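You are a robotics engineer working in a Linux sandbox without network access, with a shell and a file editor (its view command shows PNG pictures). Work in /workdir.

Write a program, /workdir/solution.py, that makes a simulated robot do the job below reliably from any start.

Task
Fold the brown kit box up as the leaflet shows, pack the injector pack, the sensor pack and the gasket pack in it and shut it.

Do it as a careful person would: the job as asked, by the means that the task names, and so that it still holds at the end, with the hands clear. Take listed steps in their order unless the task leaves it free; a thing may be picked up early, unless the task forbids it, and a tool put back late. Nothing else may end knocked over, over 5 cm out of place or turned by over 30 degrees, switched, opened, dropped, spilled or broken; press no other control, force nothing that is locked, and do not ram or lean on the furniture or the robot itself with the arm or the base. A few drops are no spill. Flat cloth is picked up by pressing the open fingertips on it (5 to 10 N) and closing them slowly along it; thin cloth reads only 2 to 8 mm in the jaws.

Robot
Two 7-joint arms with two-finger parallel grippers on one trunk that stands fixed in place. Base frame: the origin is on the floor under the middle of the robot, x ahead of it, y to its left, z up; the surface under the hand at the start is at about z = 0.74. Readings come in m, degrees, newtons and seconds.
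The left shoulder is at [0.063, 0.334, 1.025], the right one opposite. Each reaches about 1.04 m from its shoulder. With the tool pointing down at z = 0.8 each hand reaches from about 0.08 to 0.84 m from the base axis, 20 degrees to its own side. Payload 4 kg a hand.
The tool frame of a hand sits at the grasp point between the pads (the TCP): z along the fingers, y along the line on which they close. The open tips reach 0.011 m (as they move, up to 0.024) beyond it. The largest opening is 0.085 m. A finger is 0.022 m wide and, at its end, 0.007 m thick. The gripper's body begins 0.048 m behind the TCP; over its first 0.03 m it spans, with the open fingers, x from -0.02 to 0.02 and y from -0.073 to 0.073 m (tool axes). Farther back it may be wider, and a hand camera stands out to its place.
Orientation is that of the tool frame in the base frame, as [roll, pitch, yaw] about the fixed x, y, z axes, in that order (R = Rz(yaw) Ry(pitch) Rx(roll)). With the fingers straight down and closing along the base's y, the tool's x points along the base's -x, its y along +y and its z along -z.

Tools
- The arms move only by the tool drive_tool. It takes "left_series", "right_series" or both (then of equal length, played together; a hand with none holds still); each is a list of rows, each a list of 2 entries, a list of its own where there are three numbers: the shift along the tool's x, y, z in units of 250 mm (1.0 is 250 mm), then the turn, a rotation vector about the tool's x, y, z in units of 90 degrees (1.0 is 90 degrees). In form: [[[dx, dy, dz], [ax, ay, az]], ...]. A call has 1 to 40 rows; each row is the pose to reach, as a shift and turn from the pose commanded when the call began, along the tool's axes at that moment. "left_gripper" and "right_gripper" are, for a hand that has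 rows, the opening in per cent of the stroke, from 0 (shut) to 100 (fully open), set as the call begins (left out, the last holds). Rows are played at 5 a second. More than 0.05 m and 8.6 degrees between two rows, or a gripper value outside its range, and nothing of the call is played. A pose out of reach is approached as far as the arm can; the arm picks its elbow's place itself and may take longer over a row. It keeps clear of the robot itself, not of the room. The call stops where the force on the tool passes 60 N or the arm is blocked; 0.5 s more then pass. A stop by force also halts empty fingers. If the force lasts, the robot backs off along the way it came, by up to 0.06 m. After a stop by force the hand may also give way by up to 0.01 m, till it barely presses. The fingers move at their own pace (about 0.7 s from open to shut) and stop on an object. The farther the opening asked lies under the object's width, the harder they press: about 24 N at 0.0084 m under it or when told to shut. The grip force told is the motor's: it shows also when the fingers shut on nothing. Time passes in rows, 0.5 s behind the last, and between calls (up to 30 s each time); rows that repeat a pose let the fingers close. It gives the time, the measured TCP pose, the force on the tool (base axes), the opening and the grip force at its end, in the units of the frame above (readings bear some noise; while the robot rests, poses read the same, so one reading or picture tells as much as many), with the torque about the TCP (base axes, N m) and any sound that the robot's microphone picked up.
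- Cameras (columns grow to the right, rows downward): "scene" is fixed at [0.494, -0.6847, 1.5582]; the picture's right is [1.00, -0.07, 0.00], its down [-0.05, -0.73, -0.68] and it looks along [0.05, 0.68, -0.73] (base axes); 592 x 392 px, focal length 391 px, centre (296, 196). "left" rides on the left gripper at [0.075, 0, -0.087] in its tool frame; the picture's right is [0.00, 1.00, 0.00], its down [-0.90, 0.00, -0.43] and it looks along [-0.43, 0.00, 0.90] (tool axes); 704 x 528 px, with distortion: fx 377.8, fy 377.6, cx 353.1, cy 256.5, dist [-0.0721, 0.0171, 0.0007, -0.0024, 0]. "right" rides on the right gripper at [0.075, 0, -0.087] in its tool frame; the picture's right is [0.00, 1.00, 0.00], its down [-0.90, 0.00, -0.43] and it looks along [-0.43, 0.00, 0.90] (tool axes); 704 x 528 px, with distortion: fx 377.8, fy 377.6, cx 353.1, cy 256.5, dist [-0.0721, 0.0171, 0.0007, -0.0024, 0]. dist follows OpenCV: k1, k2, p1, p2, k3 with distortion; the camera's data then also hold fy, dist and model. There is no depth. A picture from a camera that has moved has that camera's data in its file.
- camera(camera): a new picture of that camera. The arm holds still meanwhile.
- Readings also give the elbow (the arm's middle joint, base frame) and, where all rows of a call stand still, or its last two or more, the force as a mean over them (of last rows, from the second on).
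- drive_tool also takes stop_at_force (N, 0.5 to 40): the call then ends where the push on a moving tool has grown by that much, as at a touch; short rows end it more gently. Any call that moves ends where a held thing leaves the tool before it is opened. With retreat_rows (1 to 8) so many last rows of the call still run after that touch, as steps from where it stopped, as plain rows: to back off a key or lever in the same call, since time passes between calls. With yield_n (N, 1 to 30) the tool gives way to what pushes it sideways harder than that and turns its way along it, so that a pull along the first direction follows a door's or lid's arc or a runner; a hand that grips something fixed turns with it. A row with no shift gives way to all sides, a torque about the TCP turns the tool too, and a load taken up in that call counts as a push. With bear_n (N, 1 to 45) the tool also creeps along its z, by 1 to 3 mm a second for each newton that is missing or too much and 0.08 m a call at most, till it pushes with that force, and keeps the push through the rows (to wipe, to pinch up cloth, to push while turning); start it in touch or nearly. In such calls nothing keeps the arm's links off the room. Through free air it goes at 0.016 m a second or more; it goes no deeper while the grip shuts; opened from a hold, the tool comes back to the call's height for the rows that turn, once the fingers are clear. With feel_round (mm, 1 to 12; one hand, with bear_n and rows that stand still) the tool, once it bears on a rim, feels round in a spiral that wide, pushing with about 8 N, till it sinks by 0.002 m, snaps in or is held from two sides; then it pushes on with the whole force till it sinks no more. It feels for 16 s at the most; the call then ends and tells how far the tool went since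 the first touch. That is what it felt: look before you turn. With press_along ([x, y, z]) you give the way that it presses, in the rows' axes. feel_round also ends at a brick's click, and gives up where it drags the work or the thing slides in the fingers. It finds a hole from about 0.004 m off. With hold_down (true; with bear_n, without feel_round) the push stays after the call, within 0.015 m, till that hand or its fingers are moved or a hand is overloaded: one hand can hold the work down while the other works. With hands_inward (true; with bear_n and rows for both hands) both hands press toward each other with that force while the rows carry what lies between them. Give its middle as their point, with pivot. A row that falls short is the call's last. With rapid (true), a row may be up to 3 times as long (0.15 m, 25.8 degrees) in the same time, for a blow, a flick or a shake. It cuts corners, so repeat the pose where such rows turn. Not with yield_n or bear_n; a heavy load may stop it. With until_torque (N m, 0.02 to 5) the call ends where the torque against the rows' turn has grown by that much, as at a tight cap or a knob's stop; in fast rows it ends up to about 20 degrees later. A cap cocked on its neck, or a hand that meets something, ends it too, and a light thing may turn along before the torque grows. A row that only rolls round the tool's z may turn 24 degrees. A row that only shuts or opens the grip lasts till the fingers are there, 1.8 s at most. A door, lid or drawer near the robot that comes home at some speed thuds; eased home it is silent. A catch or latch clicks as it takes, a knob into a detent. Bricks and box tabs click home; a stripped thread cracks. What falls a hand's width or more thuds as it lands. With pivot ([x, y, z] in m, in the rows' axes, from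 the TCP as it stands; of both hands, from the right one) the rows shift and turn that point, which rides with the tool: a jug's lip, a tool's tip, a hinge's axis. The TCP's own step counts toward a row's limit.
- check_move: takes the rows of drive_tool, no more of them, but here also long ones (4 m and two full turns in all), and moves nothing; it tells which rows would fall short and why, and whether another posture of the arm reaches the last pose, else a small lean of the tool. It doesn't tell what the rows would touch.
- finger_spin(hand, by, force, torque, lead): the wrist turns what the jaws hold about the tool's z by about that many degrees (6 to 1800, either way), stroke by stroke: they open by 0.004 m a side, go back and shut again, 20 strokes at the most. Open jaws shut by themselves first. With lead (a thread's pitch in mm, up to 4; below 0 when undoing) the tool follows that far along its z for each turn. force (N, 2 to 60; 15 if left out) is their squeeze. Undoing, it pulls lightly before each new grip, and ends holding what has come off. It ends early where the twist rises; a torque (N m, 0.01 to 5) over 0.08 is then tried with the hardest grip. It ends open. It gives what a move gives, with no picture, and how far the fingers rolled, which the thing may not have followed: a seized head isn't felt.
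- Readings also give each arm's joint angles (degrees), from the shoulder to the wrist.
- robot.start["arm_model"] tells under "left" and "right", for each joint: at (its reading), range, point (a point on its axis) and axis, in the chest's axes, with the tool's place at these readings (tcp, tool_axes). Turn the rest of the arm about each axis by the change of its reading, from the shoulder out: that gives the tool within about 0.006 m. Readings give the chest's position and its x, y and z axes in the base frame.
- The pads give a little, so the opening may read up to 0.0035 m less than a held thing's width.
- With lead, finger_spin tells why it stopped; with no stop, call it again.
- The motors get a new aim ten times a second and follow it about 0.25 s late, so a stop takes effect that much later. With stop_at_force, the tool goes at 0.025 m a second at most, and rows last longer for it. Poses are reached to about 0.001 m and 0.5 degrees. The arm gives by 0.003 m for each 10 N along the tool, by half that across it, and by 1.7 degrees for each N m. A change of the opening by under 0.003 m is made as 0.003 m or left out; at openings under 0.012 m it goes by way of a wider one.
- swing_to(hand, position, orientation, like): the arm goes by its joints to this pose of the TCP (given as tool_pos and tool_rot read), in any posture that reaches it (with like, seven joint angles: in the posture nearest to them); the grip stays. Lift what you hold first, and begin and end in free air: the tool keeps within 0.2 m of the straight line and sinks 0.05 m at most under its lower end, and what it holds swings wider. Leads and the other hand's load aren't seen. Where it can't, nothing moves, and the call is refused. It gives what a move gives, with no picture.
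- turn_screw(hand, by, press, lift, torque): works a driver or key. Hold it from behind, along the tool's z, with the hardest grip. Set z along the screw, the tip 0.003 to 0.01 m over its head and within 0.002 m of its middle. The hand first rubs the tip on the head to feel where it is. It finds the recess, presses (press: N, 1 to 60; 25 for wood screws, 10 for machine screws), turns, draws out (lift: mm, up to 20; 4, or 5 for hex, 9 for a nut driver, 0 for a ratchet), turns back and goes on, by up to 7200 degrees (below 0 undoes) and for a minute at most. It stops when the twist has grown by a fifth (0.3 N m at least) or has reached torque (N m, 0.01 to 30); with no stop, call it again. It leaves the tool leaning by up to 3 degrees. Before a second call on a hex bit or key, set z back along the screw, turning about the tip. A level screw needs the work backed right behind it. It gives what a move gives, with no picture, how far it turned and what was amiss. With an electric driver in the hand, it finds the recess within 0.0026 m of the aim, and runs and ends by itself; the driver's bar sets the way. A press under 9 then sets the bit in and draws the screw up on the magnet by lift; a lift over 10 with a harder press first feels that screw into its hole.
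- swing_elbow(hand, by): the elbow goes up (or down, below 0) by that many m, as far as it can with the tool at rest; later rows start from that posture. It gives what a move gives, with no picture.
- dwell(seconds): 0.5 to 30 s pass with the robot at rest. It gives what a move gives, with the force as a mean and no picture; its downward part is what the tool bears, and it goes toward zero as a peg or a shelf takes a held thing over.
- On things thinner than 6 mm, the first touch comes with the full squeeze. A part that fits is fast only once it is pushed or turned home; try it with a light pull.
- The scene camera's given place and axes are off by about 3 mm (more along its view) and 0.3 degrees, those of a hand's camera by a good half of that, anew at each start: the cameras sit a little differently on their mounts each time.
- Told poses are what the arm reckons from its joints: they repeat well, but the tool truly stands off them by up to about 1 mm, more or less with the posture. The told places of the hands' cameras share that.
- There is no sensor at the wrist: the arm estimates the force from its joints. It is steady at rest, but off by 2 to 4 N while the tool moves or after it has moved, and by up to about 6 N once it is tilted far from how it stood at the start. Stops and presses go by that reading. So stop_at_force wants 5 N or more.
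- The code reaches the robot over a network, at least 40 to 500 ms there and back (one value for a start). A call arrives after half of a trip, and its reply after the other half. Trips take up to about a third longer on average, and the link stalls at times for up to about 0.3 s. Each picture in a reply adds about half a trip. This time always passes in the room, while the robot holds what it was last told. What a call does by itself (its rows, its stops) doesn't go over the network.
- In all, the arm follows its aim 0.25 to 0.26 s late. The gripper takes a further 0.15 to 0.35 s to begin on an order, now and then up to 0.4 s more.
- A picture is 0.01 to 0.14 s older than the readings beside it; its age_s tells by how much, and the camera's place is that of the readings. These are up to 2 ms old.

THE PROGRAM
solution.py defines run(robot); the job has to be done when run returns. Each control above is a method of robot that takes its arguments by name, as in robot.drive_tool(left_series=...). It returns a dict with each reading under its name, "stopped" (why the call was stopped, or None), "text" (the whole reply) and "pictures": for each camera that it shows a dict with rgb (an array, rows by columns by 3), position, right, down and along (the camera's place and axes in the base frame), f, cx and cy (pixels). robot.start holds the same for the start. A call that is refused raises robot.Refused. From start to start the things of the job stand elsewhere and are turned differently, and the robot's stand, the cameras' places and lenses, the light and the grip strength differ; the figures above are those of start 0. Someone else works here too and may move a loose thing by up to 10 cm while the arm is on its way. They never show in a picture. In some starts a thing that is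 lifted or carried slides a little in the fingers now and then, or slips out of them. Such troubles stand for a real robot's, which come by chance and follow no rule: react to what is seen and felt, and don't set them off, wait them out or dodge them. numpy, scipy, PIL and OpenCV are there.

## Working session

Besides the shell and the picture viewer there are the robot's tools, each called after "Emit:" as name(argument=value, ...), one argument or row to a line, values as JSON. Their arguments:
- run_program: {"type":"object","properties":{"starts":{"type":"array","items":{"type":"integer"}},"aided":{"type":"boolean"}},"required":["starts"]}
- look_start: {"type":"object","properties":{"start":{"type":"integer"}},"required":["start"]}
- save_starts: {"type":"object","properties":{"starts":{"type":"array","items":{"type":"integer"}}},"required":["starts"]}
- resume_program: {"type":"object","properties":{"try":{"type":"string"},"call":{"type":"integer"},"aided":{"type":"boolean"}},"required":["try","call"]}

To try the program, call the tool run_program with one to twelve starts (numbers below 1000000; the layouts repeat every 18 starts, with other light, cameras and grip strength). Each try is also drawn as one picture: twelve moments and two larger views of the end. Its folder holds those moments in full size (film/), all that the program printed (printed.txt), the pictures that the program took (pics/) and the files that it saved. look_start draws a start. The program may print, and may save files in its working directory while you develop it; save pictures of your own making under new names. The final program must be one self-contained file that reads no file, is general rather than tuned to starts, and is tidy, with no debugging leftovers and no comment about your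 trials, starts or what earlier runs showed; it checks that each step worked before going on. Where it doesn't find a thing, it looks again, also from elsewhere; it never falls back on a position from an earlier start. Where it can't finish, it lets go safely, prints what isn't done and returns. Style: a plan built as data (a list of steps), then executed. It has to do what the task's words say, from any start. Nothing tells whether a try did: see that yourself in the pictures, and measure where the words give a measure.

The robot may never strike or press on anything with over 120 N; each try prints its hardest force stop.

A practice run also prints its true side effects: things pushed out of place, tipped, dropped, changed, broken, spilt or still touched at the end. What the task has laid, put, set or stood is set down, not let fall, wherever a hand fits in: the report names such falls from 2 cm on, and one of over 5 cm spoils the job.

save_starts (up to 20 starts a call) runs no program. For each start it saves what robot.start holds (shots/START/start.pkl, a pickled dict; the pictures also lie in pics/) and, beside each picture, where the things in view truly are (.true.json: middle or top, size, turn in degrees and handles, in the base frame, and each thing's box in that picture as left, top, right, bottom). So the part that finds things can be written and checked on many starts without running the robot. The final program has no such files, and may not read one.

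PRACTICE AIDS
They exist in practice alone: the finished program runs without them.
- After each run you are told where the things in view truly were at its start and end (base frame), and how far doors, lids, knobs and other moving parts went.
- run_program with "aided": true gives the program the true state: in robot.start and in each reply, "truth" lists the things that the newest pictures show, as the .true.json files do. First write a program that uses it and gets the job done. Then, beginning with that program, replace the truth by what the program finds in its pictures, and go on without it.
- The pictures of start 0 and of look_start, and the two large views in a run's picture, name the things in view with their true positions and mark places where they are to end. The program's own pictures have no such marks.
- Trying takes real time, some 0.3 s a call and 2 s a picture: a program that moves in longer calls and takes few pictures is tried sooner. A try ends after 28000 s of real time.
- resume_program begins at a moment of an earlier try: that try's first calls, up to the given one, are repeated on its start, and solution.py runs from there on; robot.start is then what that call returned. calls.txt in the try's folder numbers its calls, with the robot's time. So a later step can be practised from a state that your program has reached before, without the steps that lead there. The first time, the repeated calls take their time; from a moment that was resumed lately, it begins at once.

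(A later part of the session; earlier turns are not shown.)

View /tmp/v.png

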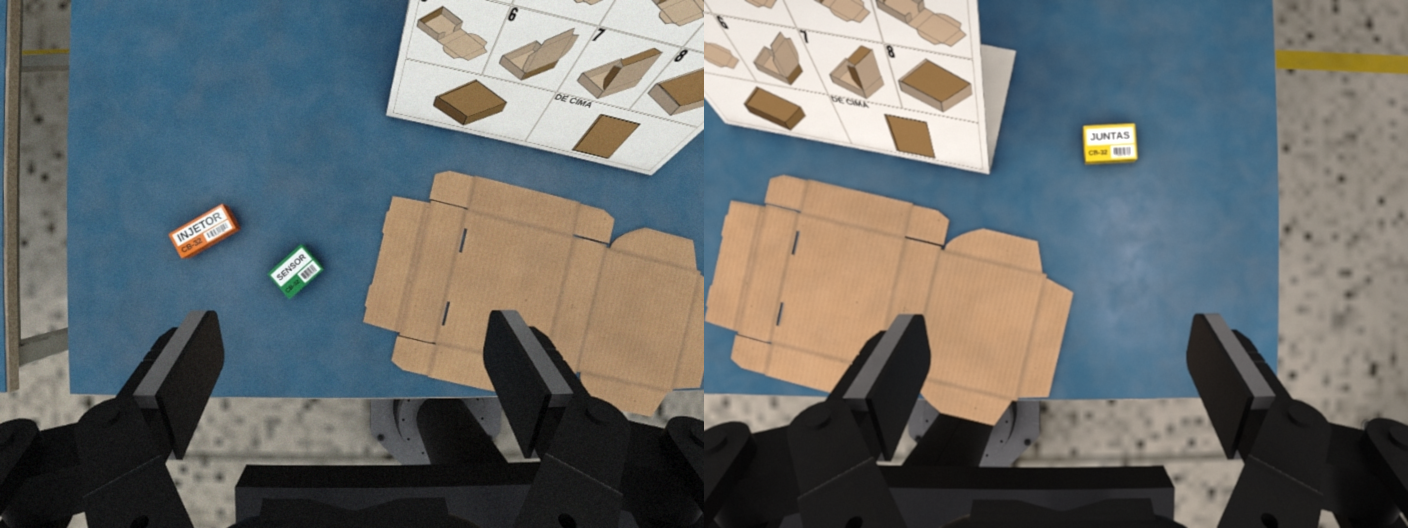

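Emit:
run_program(
  starts=[112,115],
  aided=false,
)

```text
start 112: the program ran to its end; ended at 666 s after 257 calls; force stops 0; side effects: none; picture: runs/063_start112/film.png
truly, at the start (base frame, m): brown kit box middle [0.49, 0.054, 0.741], turned -171.0 degrees; injector pack middle [0.664, 0.347, 0.753], turned -114.0 degrees; brown kit box inside top [0.491, 0.052, 0.743], turned -171.0 degrees; sensor pack middle [0.432, 0.339, 0.753], turned -147.0 degrees; gasket pack middle [0.506, -0.424, 0.75], turned -170.0 degrees; brown kit box inner wall middle [0.465, 0.224, 0.741], turned to -0.0 degrees (shut 90.0, open 0.0); brown kit box wall top middle [0.469, 0.195, 0.741], turned to -0.0 degrees (shut 90.0, open 0.0); brown kit box front wall middle [0.474, 0.166, 0.741], turned to -0.0 degrees (shut 90.0, open 0.0); brown kit box left front ear middle [0.6, 0.184, 0.741], turned to -0.0 degrees (shut 90.0, open 0.0); brown kit box right front ear middle [0.347, 0.146, 0.741], turned to -0.0 degrees (shut 90.0, open 0.0); brown kit box back wall middle [0.507, -0.058, 0.741], turned to -0.0 degrees (shut 90.0, open 0.0); brown kit box right back ear middle [0.38, -0.077, 0.741], turned to 0.0 degrees (shut 90.0, open 0.0); brown kit box lid middle [0.523, -0.165, 0.741], turned to 0.0 degrees (shut 90.0, open 0.0); brown kit box right lid wing middle [0.407, -0.186, 0.741], turned to 0.0 degrees (shut 90.0, open 0.0); brown kit box left side middle [0.617, 0.073, 0.741], turned to 0.0 degrees (shut 90.0, open 0.0); brown kit box right side middle [0.364, 0.035, 0.741], turned to 0.0 degrees (shut 90.0, open 0.0)
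truly, at the end (base frame, m): brown kit box middle [0.433, 0.075, 0.741], turned -180.0 degrees; brown kit box wall top middle [0.432, 0.159, 0.795], turned to 88.7 degrees (shut 90.0, open 0.0); brown kit box back wall middle [0.433, -0.013, 0.768], turned to 87.7 degrees (shut 90.0, open 0.0); brown kit box left back ear middle [0.506, -0.008, 0.768], turned to 89.5 degrees (shut 90.0, open 0.0); brown kit box front wall middle [0.432, 0.162, 0.768], turned to 89.5 degrees (shut 90.0, open 0.0); brown kit box lid flap middle [0.432, 0.15, 0.77], turned to 86.6 degrees (shut 90.0, open 0.0); brown kit box inner wall middle [0.432, 0.155, 0.769], turned to 90.5 degrees (shut 90.0, open 0.0); brown kit box lid middle [0.433, 0.068, 0.793], turned to 93.2 degrees (shut 90.0, open 0.0); brown kit box left front ear middle [0.505, 0.159, 0.768], turned to 89.6 degrees (shut 90.0, open 0.0); brown kit box left lid wing middle [0.528, 0.072, 0.773], turned to 96.0 degrees (shut 90.0, open 0.0); brown kit box left side middle [0.535, 0.076, 0.768], turned to 89.4 degrees (shut 90.0, open 0.0); brown kit box right lid wing middle [0.338, 0.071, 0.773], turned to 96.9 degrees (shut 90.0, open 0.0); brown kit box right side middle [0.332, 0.075, 0.768], turned to 90.8 degrees (shut 90.0, open 0.0); kit box leaflet middle [0.796, -0.03, 0.873], turned -84.0 degrees
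truly, parts that move: brown kit box inner wall turns from 90 (shut) to 0 (open) degrees: -0 at the start, -0 to 106.3 on the way, 90.5 at the end; brown kit box wall top turns from 90 (shut) to 0 (open) degrees: -0 at the start, -0 to 98.8 on the way, 88.7 at the end; brown kit box front wall turns from 90 (shut) to 0 (open) degrees: -0 at the start, -0 to 90.6 on the way, 89.5 at the end; brown kit box left front ear turns from 90 (shut) to 0 (open) degrees: -0 at the start, -42.6 to 152 on the way, 89.6 at the end; brown kit box right front ear turns from 90 (shut) to 0 (open) degrees: -0 at the start, -60.7 to 152.3 on the way, 89.6 at the end; brown kit box back wall turns from 90 (shut) to 0 (open) degrees: -0 at the start, -0.2 to 90.5 on the way, 87.7 at the end; brown kit box right back ear turns from 90 (shut) to 0 (open) degrees: 0 at the start, -60.7 to 151.7 on the way, 89.5 at the end; brown kit box lid turns from 90 (shut) to 0 (open) degrees: 0 at the start, -2.2 to 93.2 on the way, 93.2 at the end
The box is folded, packed and shut.

start 115: the program ran to its end; ended at 603 s after 255 calls; force stops 0; side effects: none; picture: runs/063_start115/film.png
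truly, at the start (base frame, m): brown kit box middle [0.652, 0.139, 0.741], turned 155.0 degrees; injector pack middle [0.673, 0.398, 0.753], turned 2.0 degrees; brown kit box inside top [0.651, 0.138, 0.743], turned 155.0 degrees; sensor pack middle [0.688, 0.514, 0.753], turned 125.0 degrees; gasket pack middle [0.678, -0.451, 0.75], turned -79.0 degrees; brown kit box lid flap middle [0.515, -0.156, 0.741], turned to 0.0 degrees (shut 90.0, open 0.0); brown kit box lid middle [0.559, -0.062, 0.741], turned to 0.0 degrees (shut 90.0, open 0.0); brown kit box right lid wing middle [0.451, -0.015, 0.741], turned to 0.0 degrees (shut 90.0, open 0.0); brown kit box left lid wing middle [0.664, -0.114, 0.741], turned to 0.0 degrees (shut 90.0, open 0.0); brown kit box back wall middle [0.604, 0.036, 0.741], turned to -0.0 degrees (shut 90.0, open 0.0); brown kit box right front ear middle [0.583, 0.295, 0.741], turned to -0.0 degrees (shut 90.0, open 0.0); brown kit box right side middle [0.535, 0.193, 0.741], turned to 0.0 degrees (shut 90.0, open 0.0); brown kit box right back ear middle [0.488, 0.091, 0.741], turned to 0.0 degrees (shut 90.0, open 0.0); brown kit box left back ear middle [0.721, -0.017, 0.741], turned to 0.0 degrees (shut 90.0, open 0.0); brown kit box front wall middle [0.699, 0.242, 0.741], turned to -0.0 degrees (shut 90.0, open 0.0); brown kit box wall top middle [0.712, 0.269, 0.741], turned to -0.0 degrees (shut 90.0, open 0.0)
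truly, at the end (base frame, m): brown kit box middle [0.582, 0.049, 0.741], turned 180.0 degrees; brown kit box wall top middle [0.582, 0.132, 0.795], turned to 85.9 degrees (shut 90.0, open 0.0); brown kit box back wall middle [0.581, -0.039, 0.768], turned to 87.7 degrees (shut 90.0, open 0.0); brown kit box left back ear middle [0.653, -0.035, 0.768], turned to 89.5 degrees (shut 90.0, open 0.0); brown kit box lid flap middle [0.582, 0.124, 0.77], turned to 86.6 degrees (shut 90.0, open 0.0); brown kit box front wall middle [0.582, 0.135, 0.768], turned to 89.5 degrees (shut 90.0, open 0.0); brown kit box inner wall middle [0.582, 0.128, 0.769], turned to 93.4 degrees (shut 90.0, open 0.0); brown kit box lid middle [0.582, 0.042, 0.793], turned to 93.1 degrees (shut 90.0, open 0.0); brown kit box left front ear middle [0.655, 0.131, 0.768], turned to 89.6 degrees (shut 90.0, open 0.0); brown kit box left lid wing middle [0.677, 0.044, 0.773], turned to 94.2 degrees (shut 90.0, open 0.0); brown kit box left side middle [0.683, 0.048, 0.768], turned to 89.7 degrees (shut 90.0, open 0.0); brown kit box right lid wing middle [0.487, 0.045, 0.773], turned to 96.4 degrees (shut 90.0, open 0.0); brown kit box right side middle [0.48, 0.049, 0.768], turned to 89.4 degrees (shut 90.0, open 0.0); kit box leaflet middle [0.96, 0.171, 0.873], turned -73.0 degrees
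truly, parts that move: brown kit box lid flap turns from 90 (shut) to 0 (open) degrees: 0 at the start, 0 to 111.5 on the way, 86.6 at the end; brown kit box lid turns from 90 (shut) to 0 (open) degrees: 0 at the start, -2.1 to 93.1 on the way, 93.1 at the end; brown kit box right lid wing turns from 90 (shut) to 0 (open) degrees: 0 at the start, 0 to 168.2 on the way, 96.4 at the end; brown kit box left lid wing turns from 90 (shut) to 0 (open) degrees: 0 at the start, 0 to 164.6 on the way, 94.2 at the end; brown kit box back wall turns from 90 (shut) to 0 (open) degrees: -0 at the start, -0.1 to 90.5 on the way, 87.7 at the end; brown kit box right front ear turns from 90 (shut) to 0 (open) degrees: -0 at the start, -33.7 to 152.8 on the way, 89.6 at the end; brown kit box right side turns from 90 (shut) to 0 (open) degrees: 0 at the start, 0 to 148.2 on the way, 89.4 at the end; brown kit box right back ear turns from 90 (shut) to 0 (open) degrees: 0 at the start, -33.6 to 149.8 on the way, 89.5 at the end
The box is folded, packed and shut.
```

Emit:
run_program(
  starts=[117,118,119,120,121,122,123,124,125,130],
  aided=false,
)

```text
start 117: the program ran to its end; ended at 656 s after 269 calls; force stops 0; side effects: none; picture: runs/064_start117/film.png
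truly, at the start (base frame, m): brown kit box middle [0.568, 0.148, 0.741], turned 172.0 degrees; injector pack middle [0.761, 0.376, 0.753], turned 131.0 degrees; brown kit box inside top [0.568, 0.146, 0.743], turned 172.0 degrees; sensor pack middle [0.475, 0.437, 0.753], turned 146.0 degrees; gasket pack middle [0.579, -0.333, 0.75], turned -49.0 degrees; brown kit box right front ear middle [0.457, 0.277, 0.741], turned to -0.0 degrees (shut 90.0, open 0.0); brown kit box right side middle [0.441, 0.166, 0.741], turned to 0.0 degrees (shut 90.0, open 0.0); brown kit box front wall middle [0.584, 0.26, 0.741], turned to -0.0 degrees (shut 90.0, open 0.0); brown kit box wall top middle [0.588, 0.29, 0.741], turned to -0.0 degrees (shut 90.0, open 0.0); brown kit box inner wall middle [0.592, 0.319, 0.741], turned to -0.0 degrees (shut 90.0, open 0.0); brown kit box right lid wing middle [0.42, -0.058, 0.741], turned to 0.0 degrees (shut 90.0, open 0.0); brown kit box right back ear middle [0.425, 0.054, 0.741], turned to 0.0 degrees (shut 90.0, open 0.0); brown kit box lid middle [0.537, -0.071, 0.741], turned to 0.0 degrees (shut 90.0, open 0.0); brown kit box back wall middle [0.552, 0.036, 0.741], turned to -0.0 degrees (shut 90.0, open 0.0); brown kit box lid flap middle [0.522, -0.174, 0.741], turned to 0.0 degrees (shut 90.0, open 0.0); brown kit box left front ear middle [0.71, 0.241, 0.741], turned to -0.0 degrees (shut 90.0, open 0.0)
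truly, at the end (base frame, m): brown kit box middle [0.533, 0.057, 0.741], turned -180.0 degrees; brown kit box wall top middle [0.533, 0.14, 0.795], turned to 87.6 degrees (shut 90.0, open 0.0); brown kit box back wall middle [0.533, -0.031, 0.768], turned to 87.7 degrees (shut 90.0, open 0.0); brown kit box left back ear middle [0.606, -0.027, 0.768], turned to 89.5 degrees (shut 90.0, open 0.0); brown kit box lid flap middle [0.533, 0.132, 0.77], turned to 86.8 degrees (shut 90.0, open 0.0); brown kit box front wall middle [0.533, 0.143, 0.768], turned to 89.5 degrees (shut 90.0, open 0.0); brown kit box inner wall middle [0.533, 0.136, 0.769], turned to 91.6 degrees (shut 90.0, open 0.0); brown kit box lid middle [0.533, 0.05, 0.793], turned to 93.0 degrees (shut 90.0, open 0.0); brown kit box left front ear middle [0.606, 0.14, 0.768], turned to 89.6 degrees (shut 90.0, open 0.0); brown kit box left lid wing middle [0.629, 0.053, 0.773], turned to 94.6 degrees (shut 90.0, open 0.0); brown kit box left side middle [0.635, 0.057, 0.768], turned to 89.5 degrees (shut 90.0, open 0.0); brown kit box right lid wing middle [0.438, 0.053, 0.773], turned to 95.5 degrees (shut 90.0, open 0.0); brown kit box right side middle [0.432, 0.057, 0.768], turned to 89.6 degrees (shut 90.0, open 0.0); kit box leaflet middle [0.887, -0.057, 0.873], turned -96.0 degrees
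truly, parts that move: brown kit box right front ear turns from 90 (shut) to 0 (open) degrees: -0 at the start, -37.1 to 152.2 on the way, 89.6 at the end; brown kit box right side turns from 90 (shut) to 0 (open) degrees: 0 at the start, 0 to 149 on the way, 89.6 at the end; brown kit box front wall turns from 90 (shut) to 0 (open) degrees: -0 at the start, -0 to 90.5 on the way, 89.5 at the end; brown kit box wall top turns from 90 (shut) to 0 (open) degrees: -0 at the start, -0 to 98.4 on the way, 87.6 at the end; brown kit box inner wall turns from 90 (shut) to 0 (open) degrees: -0 at the start, -0 to 109.9 on the way, 91.6 at the end; brown kit box right lid wing turns from 90 (shut) to 0 (open) degrees: 0 at the start, 0 to 167.2 on the way, 95.5 at the end; brown kit box right back ear turns from 90 (shut) to 0 (open) degrees: 0 at the start, -37.1 to 151 on the way, 89.5 at the end; brown kit box lid turns from 90 (shut) to 0 (open) degrees: 0 at the start, -2.8 to 93 on the way, 93 at the end
fold the back wall up: not yet right: lid slope
The box is folded, packed and shut.

start 118: the program ran to its end; ended at 848 s after 414 calls; force stops 0; side effects: none; picture: runs/064_start118/film.png
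truly, at the start (base frame, m): brown kit box middle [0.569, 0.06, 0.741], turned -177.0 degrees; injector pack middle [0.703, 0.377, 0.753], turned 29.0 degrees; brown kit box inside top [0.569, 0.058, 0.743], turned -177.0 degrees; sensor pack middle [0.554, 0.41, 0.753], turned -2.0 degrees; gasket pack middle [0.678, -0.412, 0.75], turned -141.0 degrees; brown kit box right back ear middle [0.446, -0.059, 0.741], turned to 0.0 degrees (shut 90.0, open 0.0); brown kit box right lid wing middle [0.462, -0.17, 0.741], turned to 0.0 degrees (shut 90.0, open 0.0); brown kit box inner wall middle [0.56, 0.232, 0.741], turned to -0.0 degrees (shut 90.0, open 0.0); brown kit box back wall middle [0.574, -0.053, 0.741], turned to -0.0 degrees (shut 90.0, open 0.0); brown kit box right front ear middle [0.435, 0.166, 0.741], turned to -0.0 degrees (shut 90.0, open 0.0); brown kit box wall top middle [0.562, 0.203, 0.741], turned to -0.0 degrees (shut 90.0, open 0.0); brown kit box right side middle [0.441, 0.054, 0.741], turned to 0.0 degrees (shut 90.0, open 0.0); brown kit box lid middle [0.579, -0.161, 0.741], turned to 0.0 degrees (shut 90.0, open 0.0); brown kit box front wall middle [0.563, 0.173, 0.741], turned to -0.0 degrees (shut 90.0, open 0.0); brown kit box lid flap middle [0.585, -0.265, 0.741], turned to 0.0 degrees (shut 90.0, open 0.0); brown kit box left front ear middle [0.691, 0.178, 0.741], turned to -0.0 degrees (shut 90.0, open 0.0)
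truly, at the end (base frame, m): brown kit box middle [0.481, 0.06, 0.741], turned 180.0 degrees; injector pack middle [0.46, 0.012, 0.756], turned 0.0 degrees; brown kit box inside top [0.481, 0.059, 0.743], turned 180.0 degrees; sensor pack middle [0.44, 0.079, 0.756], turned 0.0 degrees; gasket pack middle [0.678, -0.412, 0.75], turned -141.0 degrees; brown kit box lid flap middle [0.481, -0.215, 0.871], turned to 58.6 degrees (shut 90.0, open 0.0); brown kit box left lid wing middle [0.576, -0.136, 0.828], turned to 94.9 degrees (shut 90.0, open 0.0); brown kit box wall top middle [0.482, 0.144, 0.795], turned to 86.7 degrees (shut 90.0, open 0.0); brown kit box front wall middle [0.482, 0.147, 0.768], turned to 89.5 degrees (shut 90.0, open 0.0); brown kit box inner wall middle [0.482, 0.14, 0.769], turned to 92.6 degrees (shut 90.0, open 0.0); brown kit box lid middle [0.481, -0.143, 0.809], turned to -1.3 degrees (shut 90.0, open 0.0); brown kit box left side middle [0.583, 0.06, 0.768], turned to 89.2 degrees (shut 90.0, open 0.0); brown kit box right lid wing middle [0.387, -0.136, 0.828], turned to 97.6 degrees (shut 90.0, open 0.0); brown kit box right side middle [0.38, 0.061, 0.768], turned to 89.2 degrees (shut 90.0, open 0.0)
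truly, parts that move: brown kit box right back ear turns from 90 (shut) to 0 (open) degrees: 0 at the start, -45.5 to 150.3 on the way, 85.8 at the end; brown kit box right lid wing turns from 90 (shut) to 0 (open) degrees: 0 at the start, 0 to 169.9 on the way, 97.6 at the end; brown kit box inner wall turns from 90 (shut) to 0 (open) degrees: -0 at the start, -0 to 107.2 on the way, 92.6 at the end; brown kit box back wall turns from 90 (shut) to 0 (open) degrees: -0 at the start, -0.1 to 89.4 on the way, 30.7 at the end; brown kit box right front ear turns from 90 (shut) to 0 (open) degrees: -0 at the start, -45.5 to 151.6 on the way, 89.6 at the end; brown kit box wall top turns from 90 (shut) to 0 (open) degrees: -0 at the start, -0 to 98.4 on the way, 86.7 at the end; brown kit box right side turns from 90 (shut) to 0 (open) degrees: 0 at the start, 0 to 151.2 on the way, 89.2 at the end; brown kit box lid turns from 90 (shut) to 0 (open) degrees: 0 at the start, -2.1 to 6.1 on the way, -1.3 at the end
pack the gasket pack: the gasket pack was not found
pack the gasket pack: the gasket pack was not found
pack the gasket pack: the gasket pack was not found
pack the gasket pack: the gasket pack was not found
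pack the gasket pack: the gasket pack was not found
pack the gasket pack: the gasket pack was not found
Stopped (pack the gasket pack). Not done: pack the gasket pack; shut the lid

start 119: the program ran to its end; ended at 685 s after 277 calls; force stops 0; side effects: none; picture: runs/064_start119/film.png
truly, at the start (base frame, m): brown kit box middle [0.519, 0.151, 0.741], turned -173.0 degrees; injector pack middle [0.556, 0.439, 0.753], turned 79.0 degrees; brown kit box inside top [0.519, 0.15, 0.743], turned -173.0 degrees; sensor pack middle [0.426, 0.406, 0.753], turned 67.0 degrees; gasket pack middle [0.546, -0.255, 0.75], turned 21.0 degrees; brown kit box inner wall middle [0.497, 0.322, 0.741], turned to -0.0 degrees (shut 90.0, open 0.0); brown kit box wall top middle [0.501, 0.293, 0.741], turned to -0.0 degrees (shut 90.0, open 0.0); brown kit box front wall middle [0.505, 0.264, 0.741], turned to -0.0 degrees (shut 90.0, open 0.0); brown kit box right lid wing middle [0.431, -0.087, 0.741], turned to 0.0 degrees (shut 90.0, open 0.0); brown kit box right back ear middle [0.406, 0.023, 0.741], turned to 0.0 degrees (shut 90.0, open 0.0); brown kit box left front ear middle [0.632, 0.279, 0.741], turned to -0.0 degrees (shut 90.0, open 0.0); brown kit box right front ear middle [0.378, 0.247, 0.741], turned to -0.0 degrees (shut 90.0, open 0.0); brown kit box lid middle [0.547, -0.068, 0.741], turned to 0.0 degrees (shut 90.0, open 0.0); brown kit box back wall middle [0.533, 0.039, 0.741], turned to -0.0 degrees (shut 90.0, open 0.0); brown kit box right side middle [0.392, 0.135, 0.741], turned to 0.0 degrees (shut 90.0, open 0.0); brown kit box lid flap middle [0.56, -0.171, 0.741], turned to 0.0 degrees (shut 90.0, open 0.0)
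truly, at the end (base frame, m): brown kit box middle [0.483, 0.066, 0.741], turned 179.0 degrees; brown kit box wall top middle [0.484, 0.15, 0.795], turned to 87.3 degrees (shut 90.0, open 0.0); brown kit box back wall middle [0.482, -0.021, 0.768], turned to 87.7 degrees (shut 90.0, open 0.0); brown kit box left back ear middle [0.554, -0.018, 0.768], turned to 89.5 degrees (shut 90.0, open 0.0); brown kit box lid flap middle [0.484, 0.142, 0.771], turned to 87.0 degrees (shut 90.0, open 0.0); brown kit box front wall middle [0.484, 0.153, 0.768], turned to 89.5 degrees (shut 90.0, open 0.0); brown kit box inner wall middle [0.484, 0.146, 0.769], turned to 91.9 degrees (shut 90.0, open 0.0); brown kit box lid middle [0.483, 0.059, 0.794], turned to 92.8 degrees (shut 90.0, open 0.0); brown kit box left front ear middle [0.556, 0.149, 0.768], turned to 89.6 degrees (shut 90.0, open 0.0); brown kit box left lid wing middle [0.578, 0.061, 0.773], turned to 94.5 degrees (shut 90.0, open 0.0); brown kit box left side middle [0.584, 0.065, 0.768], turned to 89.7 degrees (shut 90.0, open 0.0); brown kit box right lid wing middle [0.387, 0.064, 0.773], turned to 95.1 degrees (shut 90.0, open 0.0); brown kit box right side middle [0.381, 0.068, 0.768], turned to 89.8 degrees (shut 90.0, open 0.0); kit box leaflet middle [0.867, 0.091, 0.873], turned -89.0 degrees
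truly, parts that move: brown kit box inner wall turns from 90 (shut) to 0 (open) degrees: -0 at the start, -0 to 107.4 on the way, 91.9 at the end; brown kit box wall top turns from 90 (shut) to 0 (open) degrees: -0 at the start, -0 to 98.2 on the way, 87.3 at the end; brown kit box front wall turns from 90 (shut) to 0 (open) degrees: -0 at the start, -0 to 90.6 on the way, 89.5 at the end; brown kit box right lid wing turns from 90 (shut) to 0 (open) degrees: 0 at the start, 0 to 165.8 on the way, 95.1 at the end; brown kit box right back ear turns from 90 (shut) to 0 (open) degrees: 0 at the start, -52.5 to 152 on the way, 89.5 at the end; brown kit box left front ear turns from 90 (shut) to 0 (open) degrees: -0 at the start, -46.5 to 151.9 on the way, 89.6 at the end; brown kit box right front ear turns from 90 (shut) to 0 (open) degrees: -0 at the start, -52.6 to 151.2 on the way, 89.6 at the end; brown kit box lid turns from 90 (shut) to 0 (open) degrees: 0 at the start, -2.2 to 92.8 on the way, 92.8 at the end
The box is folded, packed and shut.

start 120: the program ran to its end; ended at 772 s after 283 calls; force stops 0; side effects: none; picture: runs/064_start120/film.png
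truly, at the start (base frame, m): brown kit box middle [0.624, 0.131, 0.741], turned 176.0 degrees; injector pack middle [0.844, 0.421, 0.753], turned -167.0 degrees; brown kit box inside top [0.623, 0.13, 0.743], turned 176.0 degrees; sensor pack middle [0.659, 0.431, 0.753], turned -175.0 degrees; gasket pack middle [0.825, -0.276, 0.75], turned -11.0 degrees; brown kit box right lid wing middle [0.491, -0.085, 0.741], turned to 0.0 degrees (shut 90.0, open 0.0); brown kit box lid middle [0.609, -0.089, 0.741], turned to 0.0 degrees (shut 90.0, open 0.0); brown kit box lid flap middle [0.602, -0.193, 0.741], turned to 0.0 degrees (shut 90.0, open 0.0); brown kit box right back ear middle [0.488, 0.028, 0.741], turned to 0.0 degrees (shut 90.0, open 0.0); brown kit box back wall middle [0.616, 0.018, 0.741], turned to -0.0 degrees (shut 90.0, open 0.0); brown kit box right front ear middle [0.503, 0.252, 0.741], turned to -0.0 degrees (shut 90.0, open 0.0); brown kit box left lid wing middle [0.726, -0.101, 0.741], turned to 0.0 degrees (shut 90.0, open 0.0); brown kit box inner wall middle [0.635, 0.304, 0.741], turned to -0.0 degrees (shut 90.0, open 0.0); brown kit box wall top middle [0.633, 0.274, 0.741], turned to -0.0 degrees (shut 90.0, open 0.0); brown kit box left back ear middle [0.744, 0.011, 0.741], turned to 0.0 degrees (shut 90.0, open 0.0); brown kit box front wall middle [0.631, 0.244, 0.741], turned to -0.0 degrees (shut 90.0, open 0.0)
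truly, at the end (base frame, m): brown kit box middle [0.533, 0.05, 0.741], turned 179.0 degrees; brown kit box wall top middle [0.534, 0.134, 0.795], turned to 86.2 degrees (shut 90.0, open 0.0); brown kit box back wall middle [0.532, -0.037, 0.768], turned to 89.5 degrees (shut 90.0, open 0.0); brown kit box left back ear middle [0.604, -0.034, 0.768], turned to 89.6 degrees (shut 90.0, open 0.0); brown kit box lid flap middle [0.534, 0.126, 0.772], turned to 89.5 degrees (shut 90.0, open 0.0); brown kit box front wall middle [0.534, 0.137, 0.768], turned to 89.5 degrees (shut 90.0, open 0.0); brown kit box inner wall middle [0.534, 0.13, 0.769], turned to 93.0 degrees (shut 90.0, open 0.0); brown kit box lid middle [0.533, 0.045, 0.794], turned to 90.6 degrees (shut 90.0, open 0.0); brown kit box left front ear middle [0.607, 0.133, 0.768], turned to 89.6 degrees (shut 90.0, open 0.0); brown kit box left lid wing middle [0.628, 0.047, 0.774], turned to 95.3 degrees (shut 90.0, open 0.0); brown kit box left side middle [0.635, 0.049, 0.768], turned to 89.2 degrees (shut 90.0, open 0.0); brown kit box right lid wing middle [0.438, 0.049, 0.774], turned to 95.1 degrees (shut 90.0, open 0.0); brown kit box right side middle [0.431, 0.051, 0.768], turned to 89.2 degrees (shut 90.0, open 0.0)
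truly, parts that move: brown kit box right lid wing turns from 90 (shut) to 0 (open) degrees: 0 at the start, 0 to 164.5 on the way, 95.1 at the end; brown kit box lid turns from 90 (shut) to 0 (open) degrees: 0 at the start, -2 to 90.6 on the way, 90.6 at the end; brown kit box lid flap turns from 90 (shut) to 0 (open) degrees: 0 at the start, 0 to 108 on the way, 89.5 at the end; brown kit box right back ear turns from 90 (shut) to 0 (open) degrees: 0 at the start, -23.8 to 151.9 on the way, 89.6 at the end; brown kit box back wall turns from 90 (shut) to 0 (open) degrees: -0 at the start, -0.2 to 90.5 on the way, 89.5 at the end; brown kit box right front ear turns from 90 (shut) to 0 (open) degrees: -0 at the start, -23.9 to 150.4 on the way, 89.6 at the end; brown kit box left lid wing turns from 90 (shut) to 0 (open) degrees: 0 at the start, 0 to 165.3 on the way, 95.3 at the end; brown kit box inner wall turns from 90 (shut) to 0 (open) degrees: -0 at the start, -0 to 108.2 on the way, 93 at the end
The box is folded, packed and shut.

start 121: the program ran to its end; ended at 616 s after 271 calls; force stops 0; side effects: none; picture: runs/064_start121/film.png
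truly, at the start (base frame, m): brown kit box middle [0.514, 0.023, 0.741], turned -180.0 degrees; injector pack middle [0.642, 0.372, 0.753], turned -21.0 degrees; brown kit box inside top [0.514, 0.021, 0.743], turned -180.0 degrees; sensor pack middle [0.492, 0.326, 0.753], turned 121.0 degrees; gasket pack middle [0.668, -0.435, 0.75], turned -153.0 degrees; brown kit box back wall middle [0.514, -0.09, 0.741], turned to -0.0 degrees (shut 90.0, open 0.0); brown kit box lid middle [0.514, -0.198, 0.741], turned to 0.0 degrees (shut 90.0, open 0.0); brown kit box left back ear middle [0.642, -0.089, 0.741], turned to 0.0 degrees (shut 90.0, open 0.0); brown kit box left lid wing middle [0.632, -0.201, 0.741], turned to 0.0 degrees (shut 90.0, open 0.0); brown kit box right back ear middle [0.386, -0.09, 0.741], turned to 0.0 degrees (shut 90.0, open 0.0); brown kit box right lid wing middle [0.396, -0.202, 0.741], turned to 0.0 degrees (shut 90.0, open 0.0); brown kit box left side middle [0.642, 0.023, 0.741], turned to 0.0 degrees (shut 90.0, open 0.0); brown kit box lid flap middle [0.514, -0.302, 0.741], turned to 0.0 degrees (shut 90.0, open 0.0); brown kit box right side middle [0.385, 0.023, 0.741], turned to 0.0 degrees (shut 90.0, open 0.0); brown kit box inner wall middle [0.513, 0.196, 0.741], turned to -0.0 degrees (shut 90.0, open 0.0); brown kit box wall top middle [0.513, 0.166, 0.741], turned to -0.0 degrees (shut 90.0, open 0.0)
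truly, at the end (base frame, m): brown kit box middle [0.484, 0.067, 0.741], turned -179.0 degrees; brown kit box wall top middle [0.483, 0.151, 0.795], turned to 86.8 degrees (shut 90.0, open 0.0); brown kit box back wall middle [0.485, -0.02, 0.768], turned to 87.7 degrees (shut 90.0, open 0.0); brown kit box lid flap middle [0.483, 0.143, 0.771], turned to 86.9 degrees (shut 90.0, open 0.0); brown kit box front wall middle [0.483, 0.154, 0.768], turned to 89.5 degrees (shut 90.0, open 0.0); brown kit box inner wall middle [0.483, 0.147, 0.769], turned to 92.4 degrees (shut 90.0, open 0.0); brown kit box left back ear middle [0.558, -0.015, 0.768], turned to 89.5 degrees (shut 90.0, open 0.0); brown kit box lid middle [0.484, 0.06, 0.794], turned to 92.9 degrees (shut 90.0, open 0.0); brown kit box left front ear middle [0.555, 0.152, 0.768], turned to 89.6 degrees (shut 90.0, open 0.0); brown kit box left lid wing middle [0.579, 0.065, 0.773], turned to 94.9 degrees (shut 90.0, open 0.0); brown kit box left side middle [0.586, 0.069, 0.768], turned to 89.4 degrees (shut 90.0, open 0.0); brown kit box right lid wing middle [0.389, 0.062, 0.773], turned to 94.9 degrees (shut 90.0, open 0.0); brown kit box right side middle [0.382, 0.066, 0.768], turned to 89.8 degrees (shut 90.0, open 0.0); kit box leaflet middle [0.873, -0.155, 0.873], turned -103.0 degrees
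truly, parts that move: brown kit box back wall turns from 90 (shut) to 0 (open) degrees: -0 at the start, -0.1 to 90.5 on the way, 87.7 at the end; brown kit box lid turns from 90 (shut) to 0 (open) degrees: 0 at the start, -2 to 92.9 on the way, 92.9 at the end; brown kit box left back ear turns from 90 (shut) to 0 (open) degrees: 0 at the start, -47.3 to 151.9 on the way, 89.5 at the end; brown kit box left lid wing turns from 90 (shut) to 0 (open) degrees: 0 at the start, 0 to 166.3 on the way, 94.9 at the end; brown kit box right back ear turns from 90 (shut) to 0 (open) degrees: 0 at the start, -59.5 to 152.2 on the way, 89.5 at the end; brown kit box right lid wing turns from 90 (shut) to 0 (open) degrees: 0 at the start, 0 to 166.2 on the way, 94.9 at the end; brown kit box left side turns from 90 (shut) to 0 (open) degrees: 0 at the start, 0 to 151.6 on the way, 89.4 at the end; brown kit box lid flap turns from 90 (shut) to 0 (open) degrees: 0 at the start, 0 to 111.5 on the way, 86.9 at the end
The box is folded, packed and shut.

start 122: the program ran to its end; ended at 617 s after 267 calls; force stops 0; side effects: none; picture: runs/064_start122/film.png
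truly, at the start (base frame, m): brown kit box middle [0.514, 0.023, 0.741], turned 163.0 degrees; injector pack middle [0.661, 0.278, 0.753], turned 102.0 degrees; brown kit box inside top [0.513, 0.022, 0.743], turned 163.0 degrees; sensor pack middle [0.422, 0.33, 0.753], turned -122.0 degrees; gasket pack middle [0.623, -0.529, 0.75], turned -31.0 degrees; brown kit box lid middle [0.447, -0.188, 0.741], turned to 0.0 degrees (shut 90.0, open 0.0); brown kit box left lid wing middle [0.558, -0.226, 0.741], turned to 0.0 degrees (shut 90.0, open 0.0); brown kit box lid flap middle [0.416, -0.287, 0.741], turned to 0.0 degrees (shut 90.0, open 0.0); brown kit box back wall middle [0.48, -0.085, 0.741], turned to -0.0 degrees (shut 90.0, open 0.0); brown kit box left back ear middle [0.602, -0.123, 0.741], turned to 0.0 degrees (shut 90.0, open 0.0); brown kit box right lid wing middle [0.334, -0.156, 0.741], turned to 0.0 degrees (shut 90.0, open 0.0); brown kit box right back ear middle [0.358, -0.046, 0.741], turned to 0.0 degrees (shut 90.0, open 0.0); brown kit box left side middle [0.636, -0.015, 0.741], turned to 0.0 degrees (shut 90.0, open 0.0); brown kit box right front ear middle [0.425, 0.169, 0.741], turned to -0.0 degrees (shut 90.0, open 0.0); brown kit box inner wall middle [0.565, 0.188, 0.741], turned to -0.0 degrees (shut 90.0, open 0.0); brown kit box wall top middle [0.557, 0.16, 0.741], turned to -0.0 degrees (shut 90.0, open 0.0)
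truly, at the end (base frame, m): brown kit box middle [0.483, 0.066, 0.741], turned -179.0 degrees; brown kit box wall top middle [0.483, 0.15, 0.795], turned to 88.2 degrees (shut 90.0, open 0.0); brown kit box back wall middle [0.484, -0.021, 0.768], turned to 87.7 degrees (shut 90.0, open 0.0); brown kit box lid flap middle [0.483, 0.142, 0.77], turned to 86.6 degrees (shut 90.0, open 0.0); brown kit box front wall middle [0.483, 0.153, 0.768], turned to 89.5 degrees (shut 90.0, open 0.0); brown kit box left back ear middle [0.557, -0.016, 0.768], turned to 89.5 degrees (shut 90.0, open 0.0); brown kit box inner wall middle [0.483, 0.146, 0.769], turned to 91.0 degrees (shut 90.0, open 0.0); brown kit box lid middle [0.483, 0.059, 0.793], turned to 93.2 degrees (shut 90.0, open 0.0); brown kit box left front ear middle [0.555, 0.15, 0.768], turned to 89.6 degrees (shut 90.0, open 0.0); brown kit box left lid wing middle [0.579, 0.063, 0.773], turned to 94.0 degrees (shut 90.0, open 0.0); brown kit box left side middle [0.585, 0.067, 0.768], turned to 89.6 degrees (shut 90.0, open 0.0); brown kit box right lid wing middle [0.388, 0.061, 0.773], turned to 94.7 degrees (shut 90.0, open 0.0); brown kit box right side middle [0.382, 0.065, 0.768], turned to 89.9 degrees (shut 90.0, open 0.0)
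truly, parts that move: brown kit box lid turns from 90 (shut) to 0 (open) degrees: 0 at the start, -2.1 to 93.2 on the way, 93.2 at the end; brown kit box left lid wing turns from 90 (shut) to 0 (open) degrees: 0 at the start, 0 to 164.9 on the way, 94 at the end; brown kit box lid flap turns from 90 (shut) to 0 (open) degrees: 0 at the start, 0 to 107.4 on the way, 86.6 at the end; brown kit box back wall turns from 90 (shut) to 0 (open) degrees: -0 at the start, -0.1 to 90.5 on the way, 87.7 at the end; brown kit box left back ear turns from 90 (shut) to 0 (open) degrees: 0 at the start, -37.7 to 152.6 on the way, 89.5 at the end; brown kit box right lid wing turns from 90 (shut) to 0 (open) degrees: 0 at the start, 0 to 166.4 on the way, 94.7 at the end; brown kit box right back ear turns from 90 (shut) to 0 (open) degrees: 0 at the start, -59.9 to 151.9 on the way, 89.5 at the end; brown kit box left side turns from 90 (shut) to 0 (open) degrees: 0 at the start, 0 to 149.3 on the way, 89.6 at the end
The box is folded, packed and shut.

start 123: the program ran to its end; ended at 695 s after 280 calls; force stops 0; side effects: none; picture: runs/064_start123/film.png
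truly, at the start (base frame, m): brown kit box middle [0.594, -0.007, 0.741], turned 170.0 degrees; injector pack middle [0.678, 0.3, 0.753], turned 11.0 degrees; brown kit box inside top [0.593, -0.009, 0.743], turned 170.0 degrees; sensor pack middle [0.579, 0.276, 0.753], turned 84.0 degrees; gasket pack middle [0.762, -0.393, 0.75], turned 130.0 degrees; brown kit box right front ear middle [0.488, 0.127, 0.741], turned to -0.0 degrees (shut 90.0, open 0.0); brown kit box inner wall middle [0.625, 0.163, 0.741], turned to -0.0 degrees (shut 90.0, open 0.0); brown kit box wall top middle [0.62, 0.134, 0.741], turned to -0.0 degrees (shut 90.0, open 0.0); brown kit box front wall middle [0.614, 0.104, 0.741], turned to -0.0 degrees (shut 90.0, open 0.0); brown kit box right lid wing middle [0.437, -0.207, 0.741], turned to 0.0 degrees (shut 90.0, open 0.0); brown kit box right back ear middle [0.447, -0.095, 0.741], turned to 0.0 degrees (shut 90.0, open 0.0); brown kit box right side middle [0.468, 0.016, 0.741], turned to 0.0 degrees (shut 90.0, open 0.0); brown kit box lid middle [0.554, -0.225, 0.741], turned to 0.0 degrees (shut 90.0, open 0.0); brown kit box back wall middle [0.573, -0.118, 0.741], turned to -0.0 degrees (shut 90.0, open 0.0); brown kit box left front ear middle [0.74, 0.08, 0.741], turned to -0.0 degrees (shut 90.0, open 0.0); brown kit box lid flap middle [0.535, -0.326, 0.741], turned to 0.0 degrees (shut 90.0, open 0.0)
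truly, at the end (base frame, m): brown kit box middle [0.581, 0.045, 0.741], turned 179.0 degrees; brown kit box wall top middle [0.582, 0.129, 0.795], turned to 85.9 degrees (shut 90.0, open 0.0); brown kit box back wall middle [0.58, -0.043, 0.768], turned to 87.7 degrees (shut 90.0, open 0.0); brown kit box left back ear middle [0.652, -0.039, 0.768], turned to 89.5 degrees (shut 90.0, open 0.0); brown kit box lid flap middle [0.582, 0.12, 0.771], turned to 87.0 degrees (shut 90.0, open 0.0); brown kit box front wall middle [0.582, 0.132, 0.768], turned to 89.5 degrees (shut 90.0, open 0.0); brown kit box inner wall middle [0.582, 0.125, 0.769], turned to 93.3 degrees (shut 90.0, open 0.0); brown kit box lid middle [0.581, 0.038, 0.794], turned to 92.8 degrees (shut 90.0, open 0.0); brown kit box left front ear middle [0.654, 0.128, 0.768], turned to 89.6 degrees (shut 90.0, open 0.0); brown kit box left lid wing middle [0.677, 0.04, 0.773], turned to 93.7 degrees (shut 90.0, open 0.0); brown kit box left side middle [0.682, 0.044, 0.768], turned to 89.9 degrees (shut 90.0, open 0.0); brown kit box right lid wing middle [0.486, 0.042, 0.773], turned to 95.4 degrees (shut 90.0, open 0.0); brown kit box right side middle [0.479, 0.046, 0.768], turned to 89.9 degrees (shut 90.0, open 0.0); kit box leaflet middle [0.953, 0.0, 0.873], turned -81.0 degrees
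truly, parts that move: brown kit box right front ear turns from 90 (shut) to 0 (open) degrees: -0 at the start, -46.3 to 152.4 on the way, 89.6 at the end; brown kit box inner wall turns from 90 (shut) to 0 (open) degrees: -0 at the start, -0 to 110.2 on the way, 93.3 at the end; brown kit box wall top turns from 90 (shut) to 0 (open) degrees: -0 at the start, -0 to 98.5 on the way, 85.9 at the end; brown kit box front wall turns from 90 (shut) to 0 (open) degrees: -0 at the start, -0 to 90.5 on the way, 89.5 at the end; brown kit box right lid wing turns from 90 (shut) to 0 (open) degrees: 0 at the start, 0 to 166.7 on the way, 95.4 at the end; brown kit box right back ear turns from 90 (shut) to 0 (open) degrees: 0 at the start, -46.2 to 151.5 on the way, 89.5 at the end; brown kit box right side turns from 90 (shut) to 0 (open) degrees: 0 at the start, 0 to 151.4 on the way, 89.9 at the end; brown kit box lid turns from 90 (shut) to 0 (open) degrees: 0 at the start, -3.1 to 92.8 on the way, 92.8 at the end
fold the back wall up: not yet right: lid slope
The box is folded, packed and shut.

start 124: the program ran to its end; ended at 670 s after 297 calls; force stops 0; side effects: none; picture: runs/064_start124/film.png
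truly, at the start (base frame, m): brown kit box middle [0.621, 0.118, 0.741], turned 161.0 degrees; injector pack middle [0.747, 0.383, 0.753], turned -87.0 degrees; brown kit box inside top [0.62, 0.116, 0.743], turned 161.0 degrees; sensor pack middle [0.535, 0.399, 0.753], turned -93.0 degrees; gasket pack middle [0.649, -0.419, 0.75], turned 96.0 degrees; brown kit box right front ear middle [0.538, 0.267, 0.741], turned to -0.0 degrees (shut 90.0, open 0.0); brown kit box lid flap middle [0.513, -0.188, 0.741], turned to 0.0 degrees (shut 90.0, open 0.0); brown kit box lid middle [0.547, -0.091, 0.741], turned to 0.0 degrees (shut 90.0, open 0.0); brown kit box right lid wing middle [0.435, -0.055, 0.741], turned to 0.0 degrees (shut 90.0, open 0.0); brown kit box left lid wing middle [0.657, -0.133, 0.741], turned to 0.0 degrees (shut 90.0, open 0.0); brown kit box inner wall middle [0.678, 0.281, 0.741], turned to -0.0 degrees (shut 90.0, open 0.0); brown kit box wall top middle [0.669, 0.253, 0.741], turned to -0.0 degrees (shut 90.0, open 0.0); brown kit box right side middle [0.5, 0.161, 0.741], turned to 0.0 degrees (shut 90.0, open 0.0); brown kit box back wall middle [0.583, 0.011, 0.741], turned to -0.0 degrees (shut 90.0, open 0.0); brown kit box front wall middle [0.659, 0.225, 0.741], turned to -0.0 degrees (shut 90.0, open 0.0); brown kit box right back ear middle [0.463, 0.054, 0.741], turned to 0.0 degrees (shut 90.0, open 0.0)
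truly, at the end (base frame, m): brown kit box middle [0.533, 0.054, 0.741], turned 180.0 degrees; brown kit box wall top middle [0.533, 0.138, 0.795], turned to 87.8 degrees (shut 90.0, open 0.0); brown kit box back wall middle [0.532, -0.034, 0.768], turned to 87.7 degrees (shut 90.0, open 0.0); brown kit box left back ear middle [0.605, -0.03, 0.768], turned to 89.5 degrees (shut 90.0, open 0.0); brown kit box lid flap middle [0.533, 0.129, 0.771], turned to 87.0 degrees (shut 90.0, open 0.0); brown kit box front wall middle [0.533, 0.141, 0.768], turned to 89.5 degrees (shut 90.0, open 0.0); brown kit box inner wall middle [0.533, 0.134, 0.769], turned to 91.4 degrees (shut 90.0, open 0.0); brown kit box lid middle [0.533, 0.047, 0.794], turned to 92.7 degrees (shut 90.0, open 0.0); brown kit box left front ear middle [0.605, 0.137, 0.768], turned to 89.6 degrees (shut 90.0, open 0.0); brown kit box left lid wing middle [0.628, 0.05, 0.773], turned to 93.2 degrees (shut 90.0, open 0.0); brown kit box left side middle [0.634, 0.054, 0.768], turned to 89.4 degrees (shut 90.0, open 0.0); brown kit box right lid wing middle [0.437, 0.051, 0.773], turned to 95.4 degrees (shut 90.0, open 0.0); brown kit box right side middle [0.431, 0.054, 0.768], turned to 89.8 degrees (shut 90.0, open 0.0); kit box leaflet middle [0.899, -0.004, 0.873], turned -92.0 degrees
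truly, parts that move: brown kit box right front ear turns from 90 (shut) to 0 (open) degrees: -0 at the start, -57.2 to 151.7 on the way, 89.6 at the end; brown kit box lid flap turns from 90 (shut) to 0 (open) degrees: 0 at the start, 0 to 109.1 on the way, 87 at the end; brown kit box lid turns from 90 (shut) to 0 (open) degrees: 0 at the start, -2.1 to 92.7 on the way, 92.7 at the end; brown kit box right lid wing turns from 90 (shut) to 0 (open) degrees: 0 at the start, 0 to 167.6 on the way, 95.4 at the end; brown kit box left lid wing turns from 90 (shut) to 0 (open) degrees: 0 at the start, 0 to 163.2 on the way, 93.2 at the end; brown kit box inner wall turns from 90 (shut) to 0 (open) degrees: -0 at the start, -0 to 107.1 on the way, 91.4 at the end; brown kit box wall top turns from 90 (shut) to 0 (open) degrees: -0 at the start, -0 to 98.4 on the way, 87.8 at the end; brown kit box right side turns from 90 (shut) to 0 (open) degrees: 0 at the start, 0 to 154.4 on the way, 89.8 at the end
The box is folded, packed and shut.

start 125: the program ran to its end; ended at 679 s after 286 calls; force stops 0; side effects: none; picture: runs/064_start125/film.png
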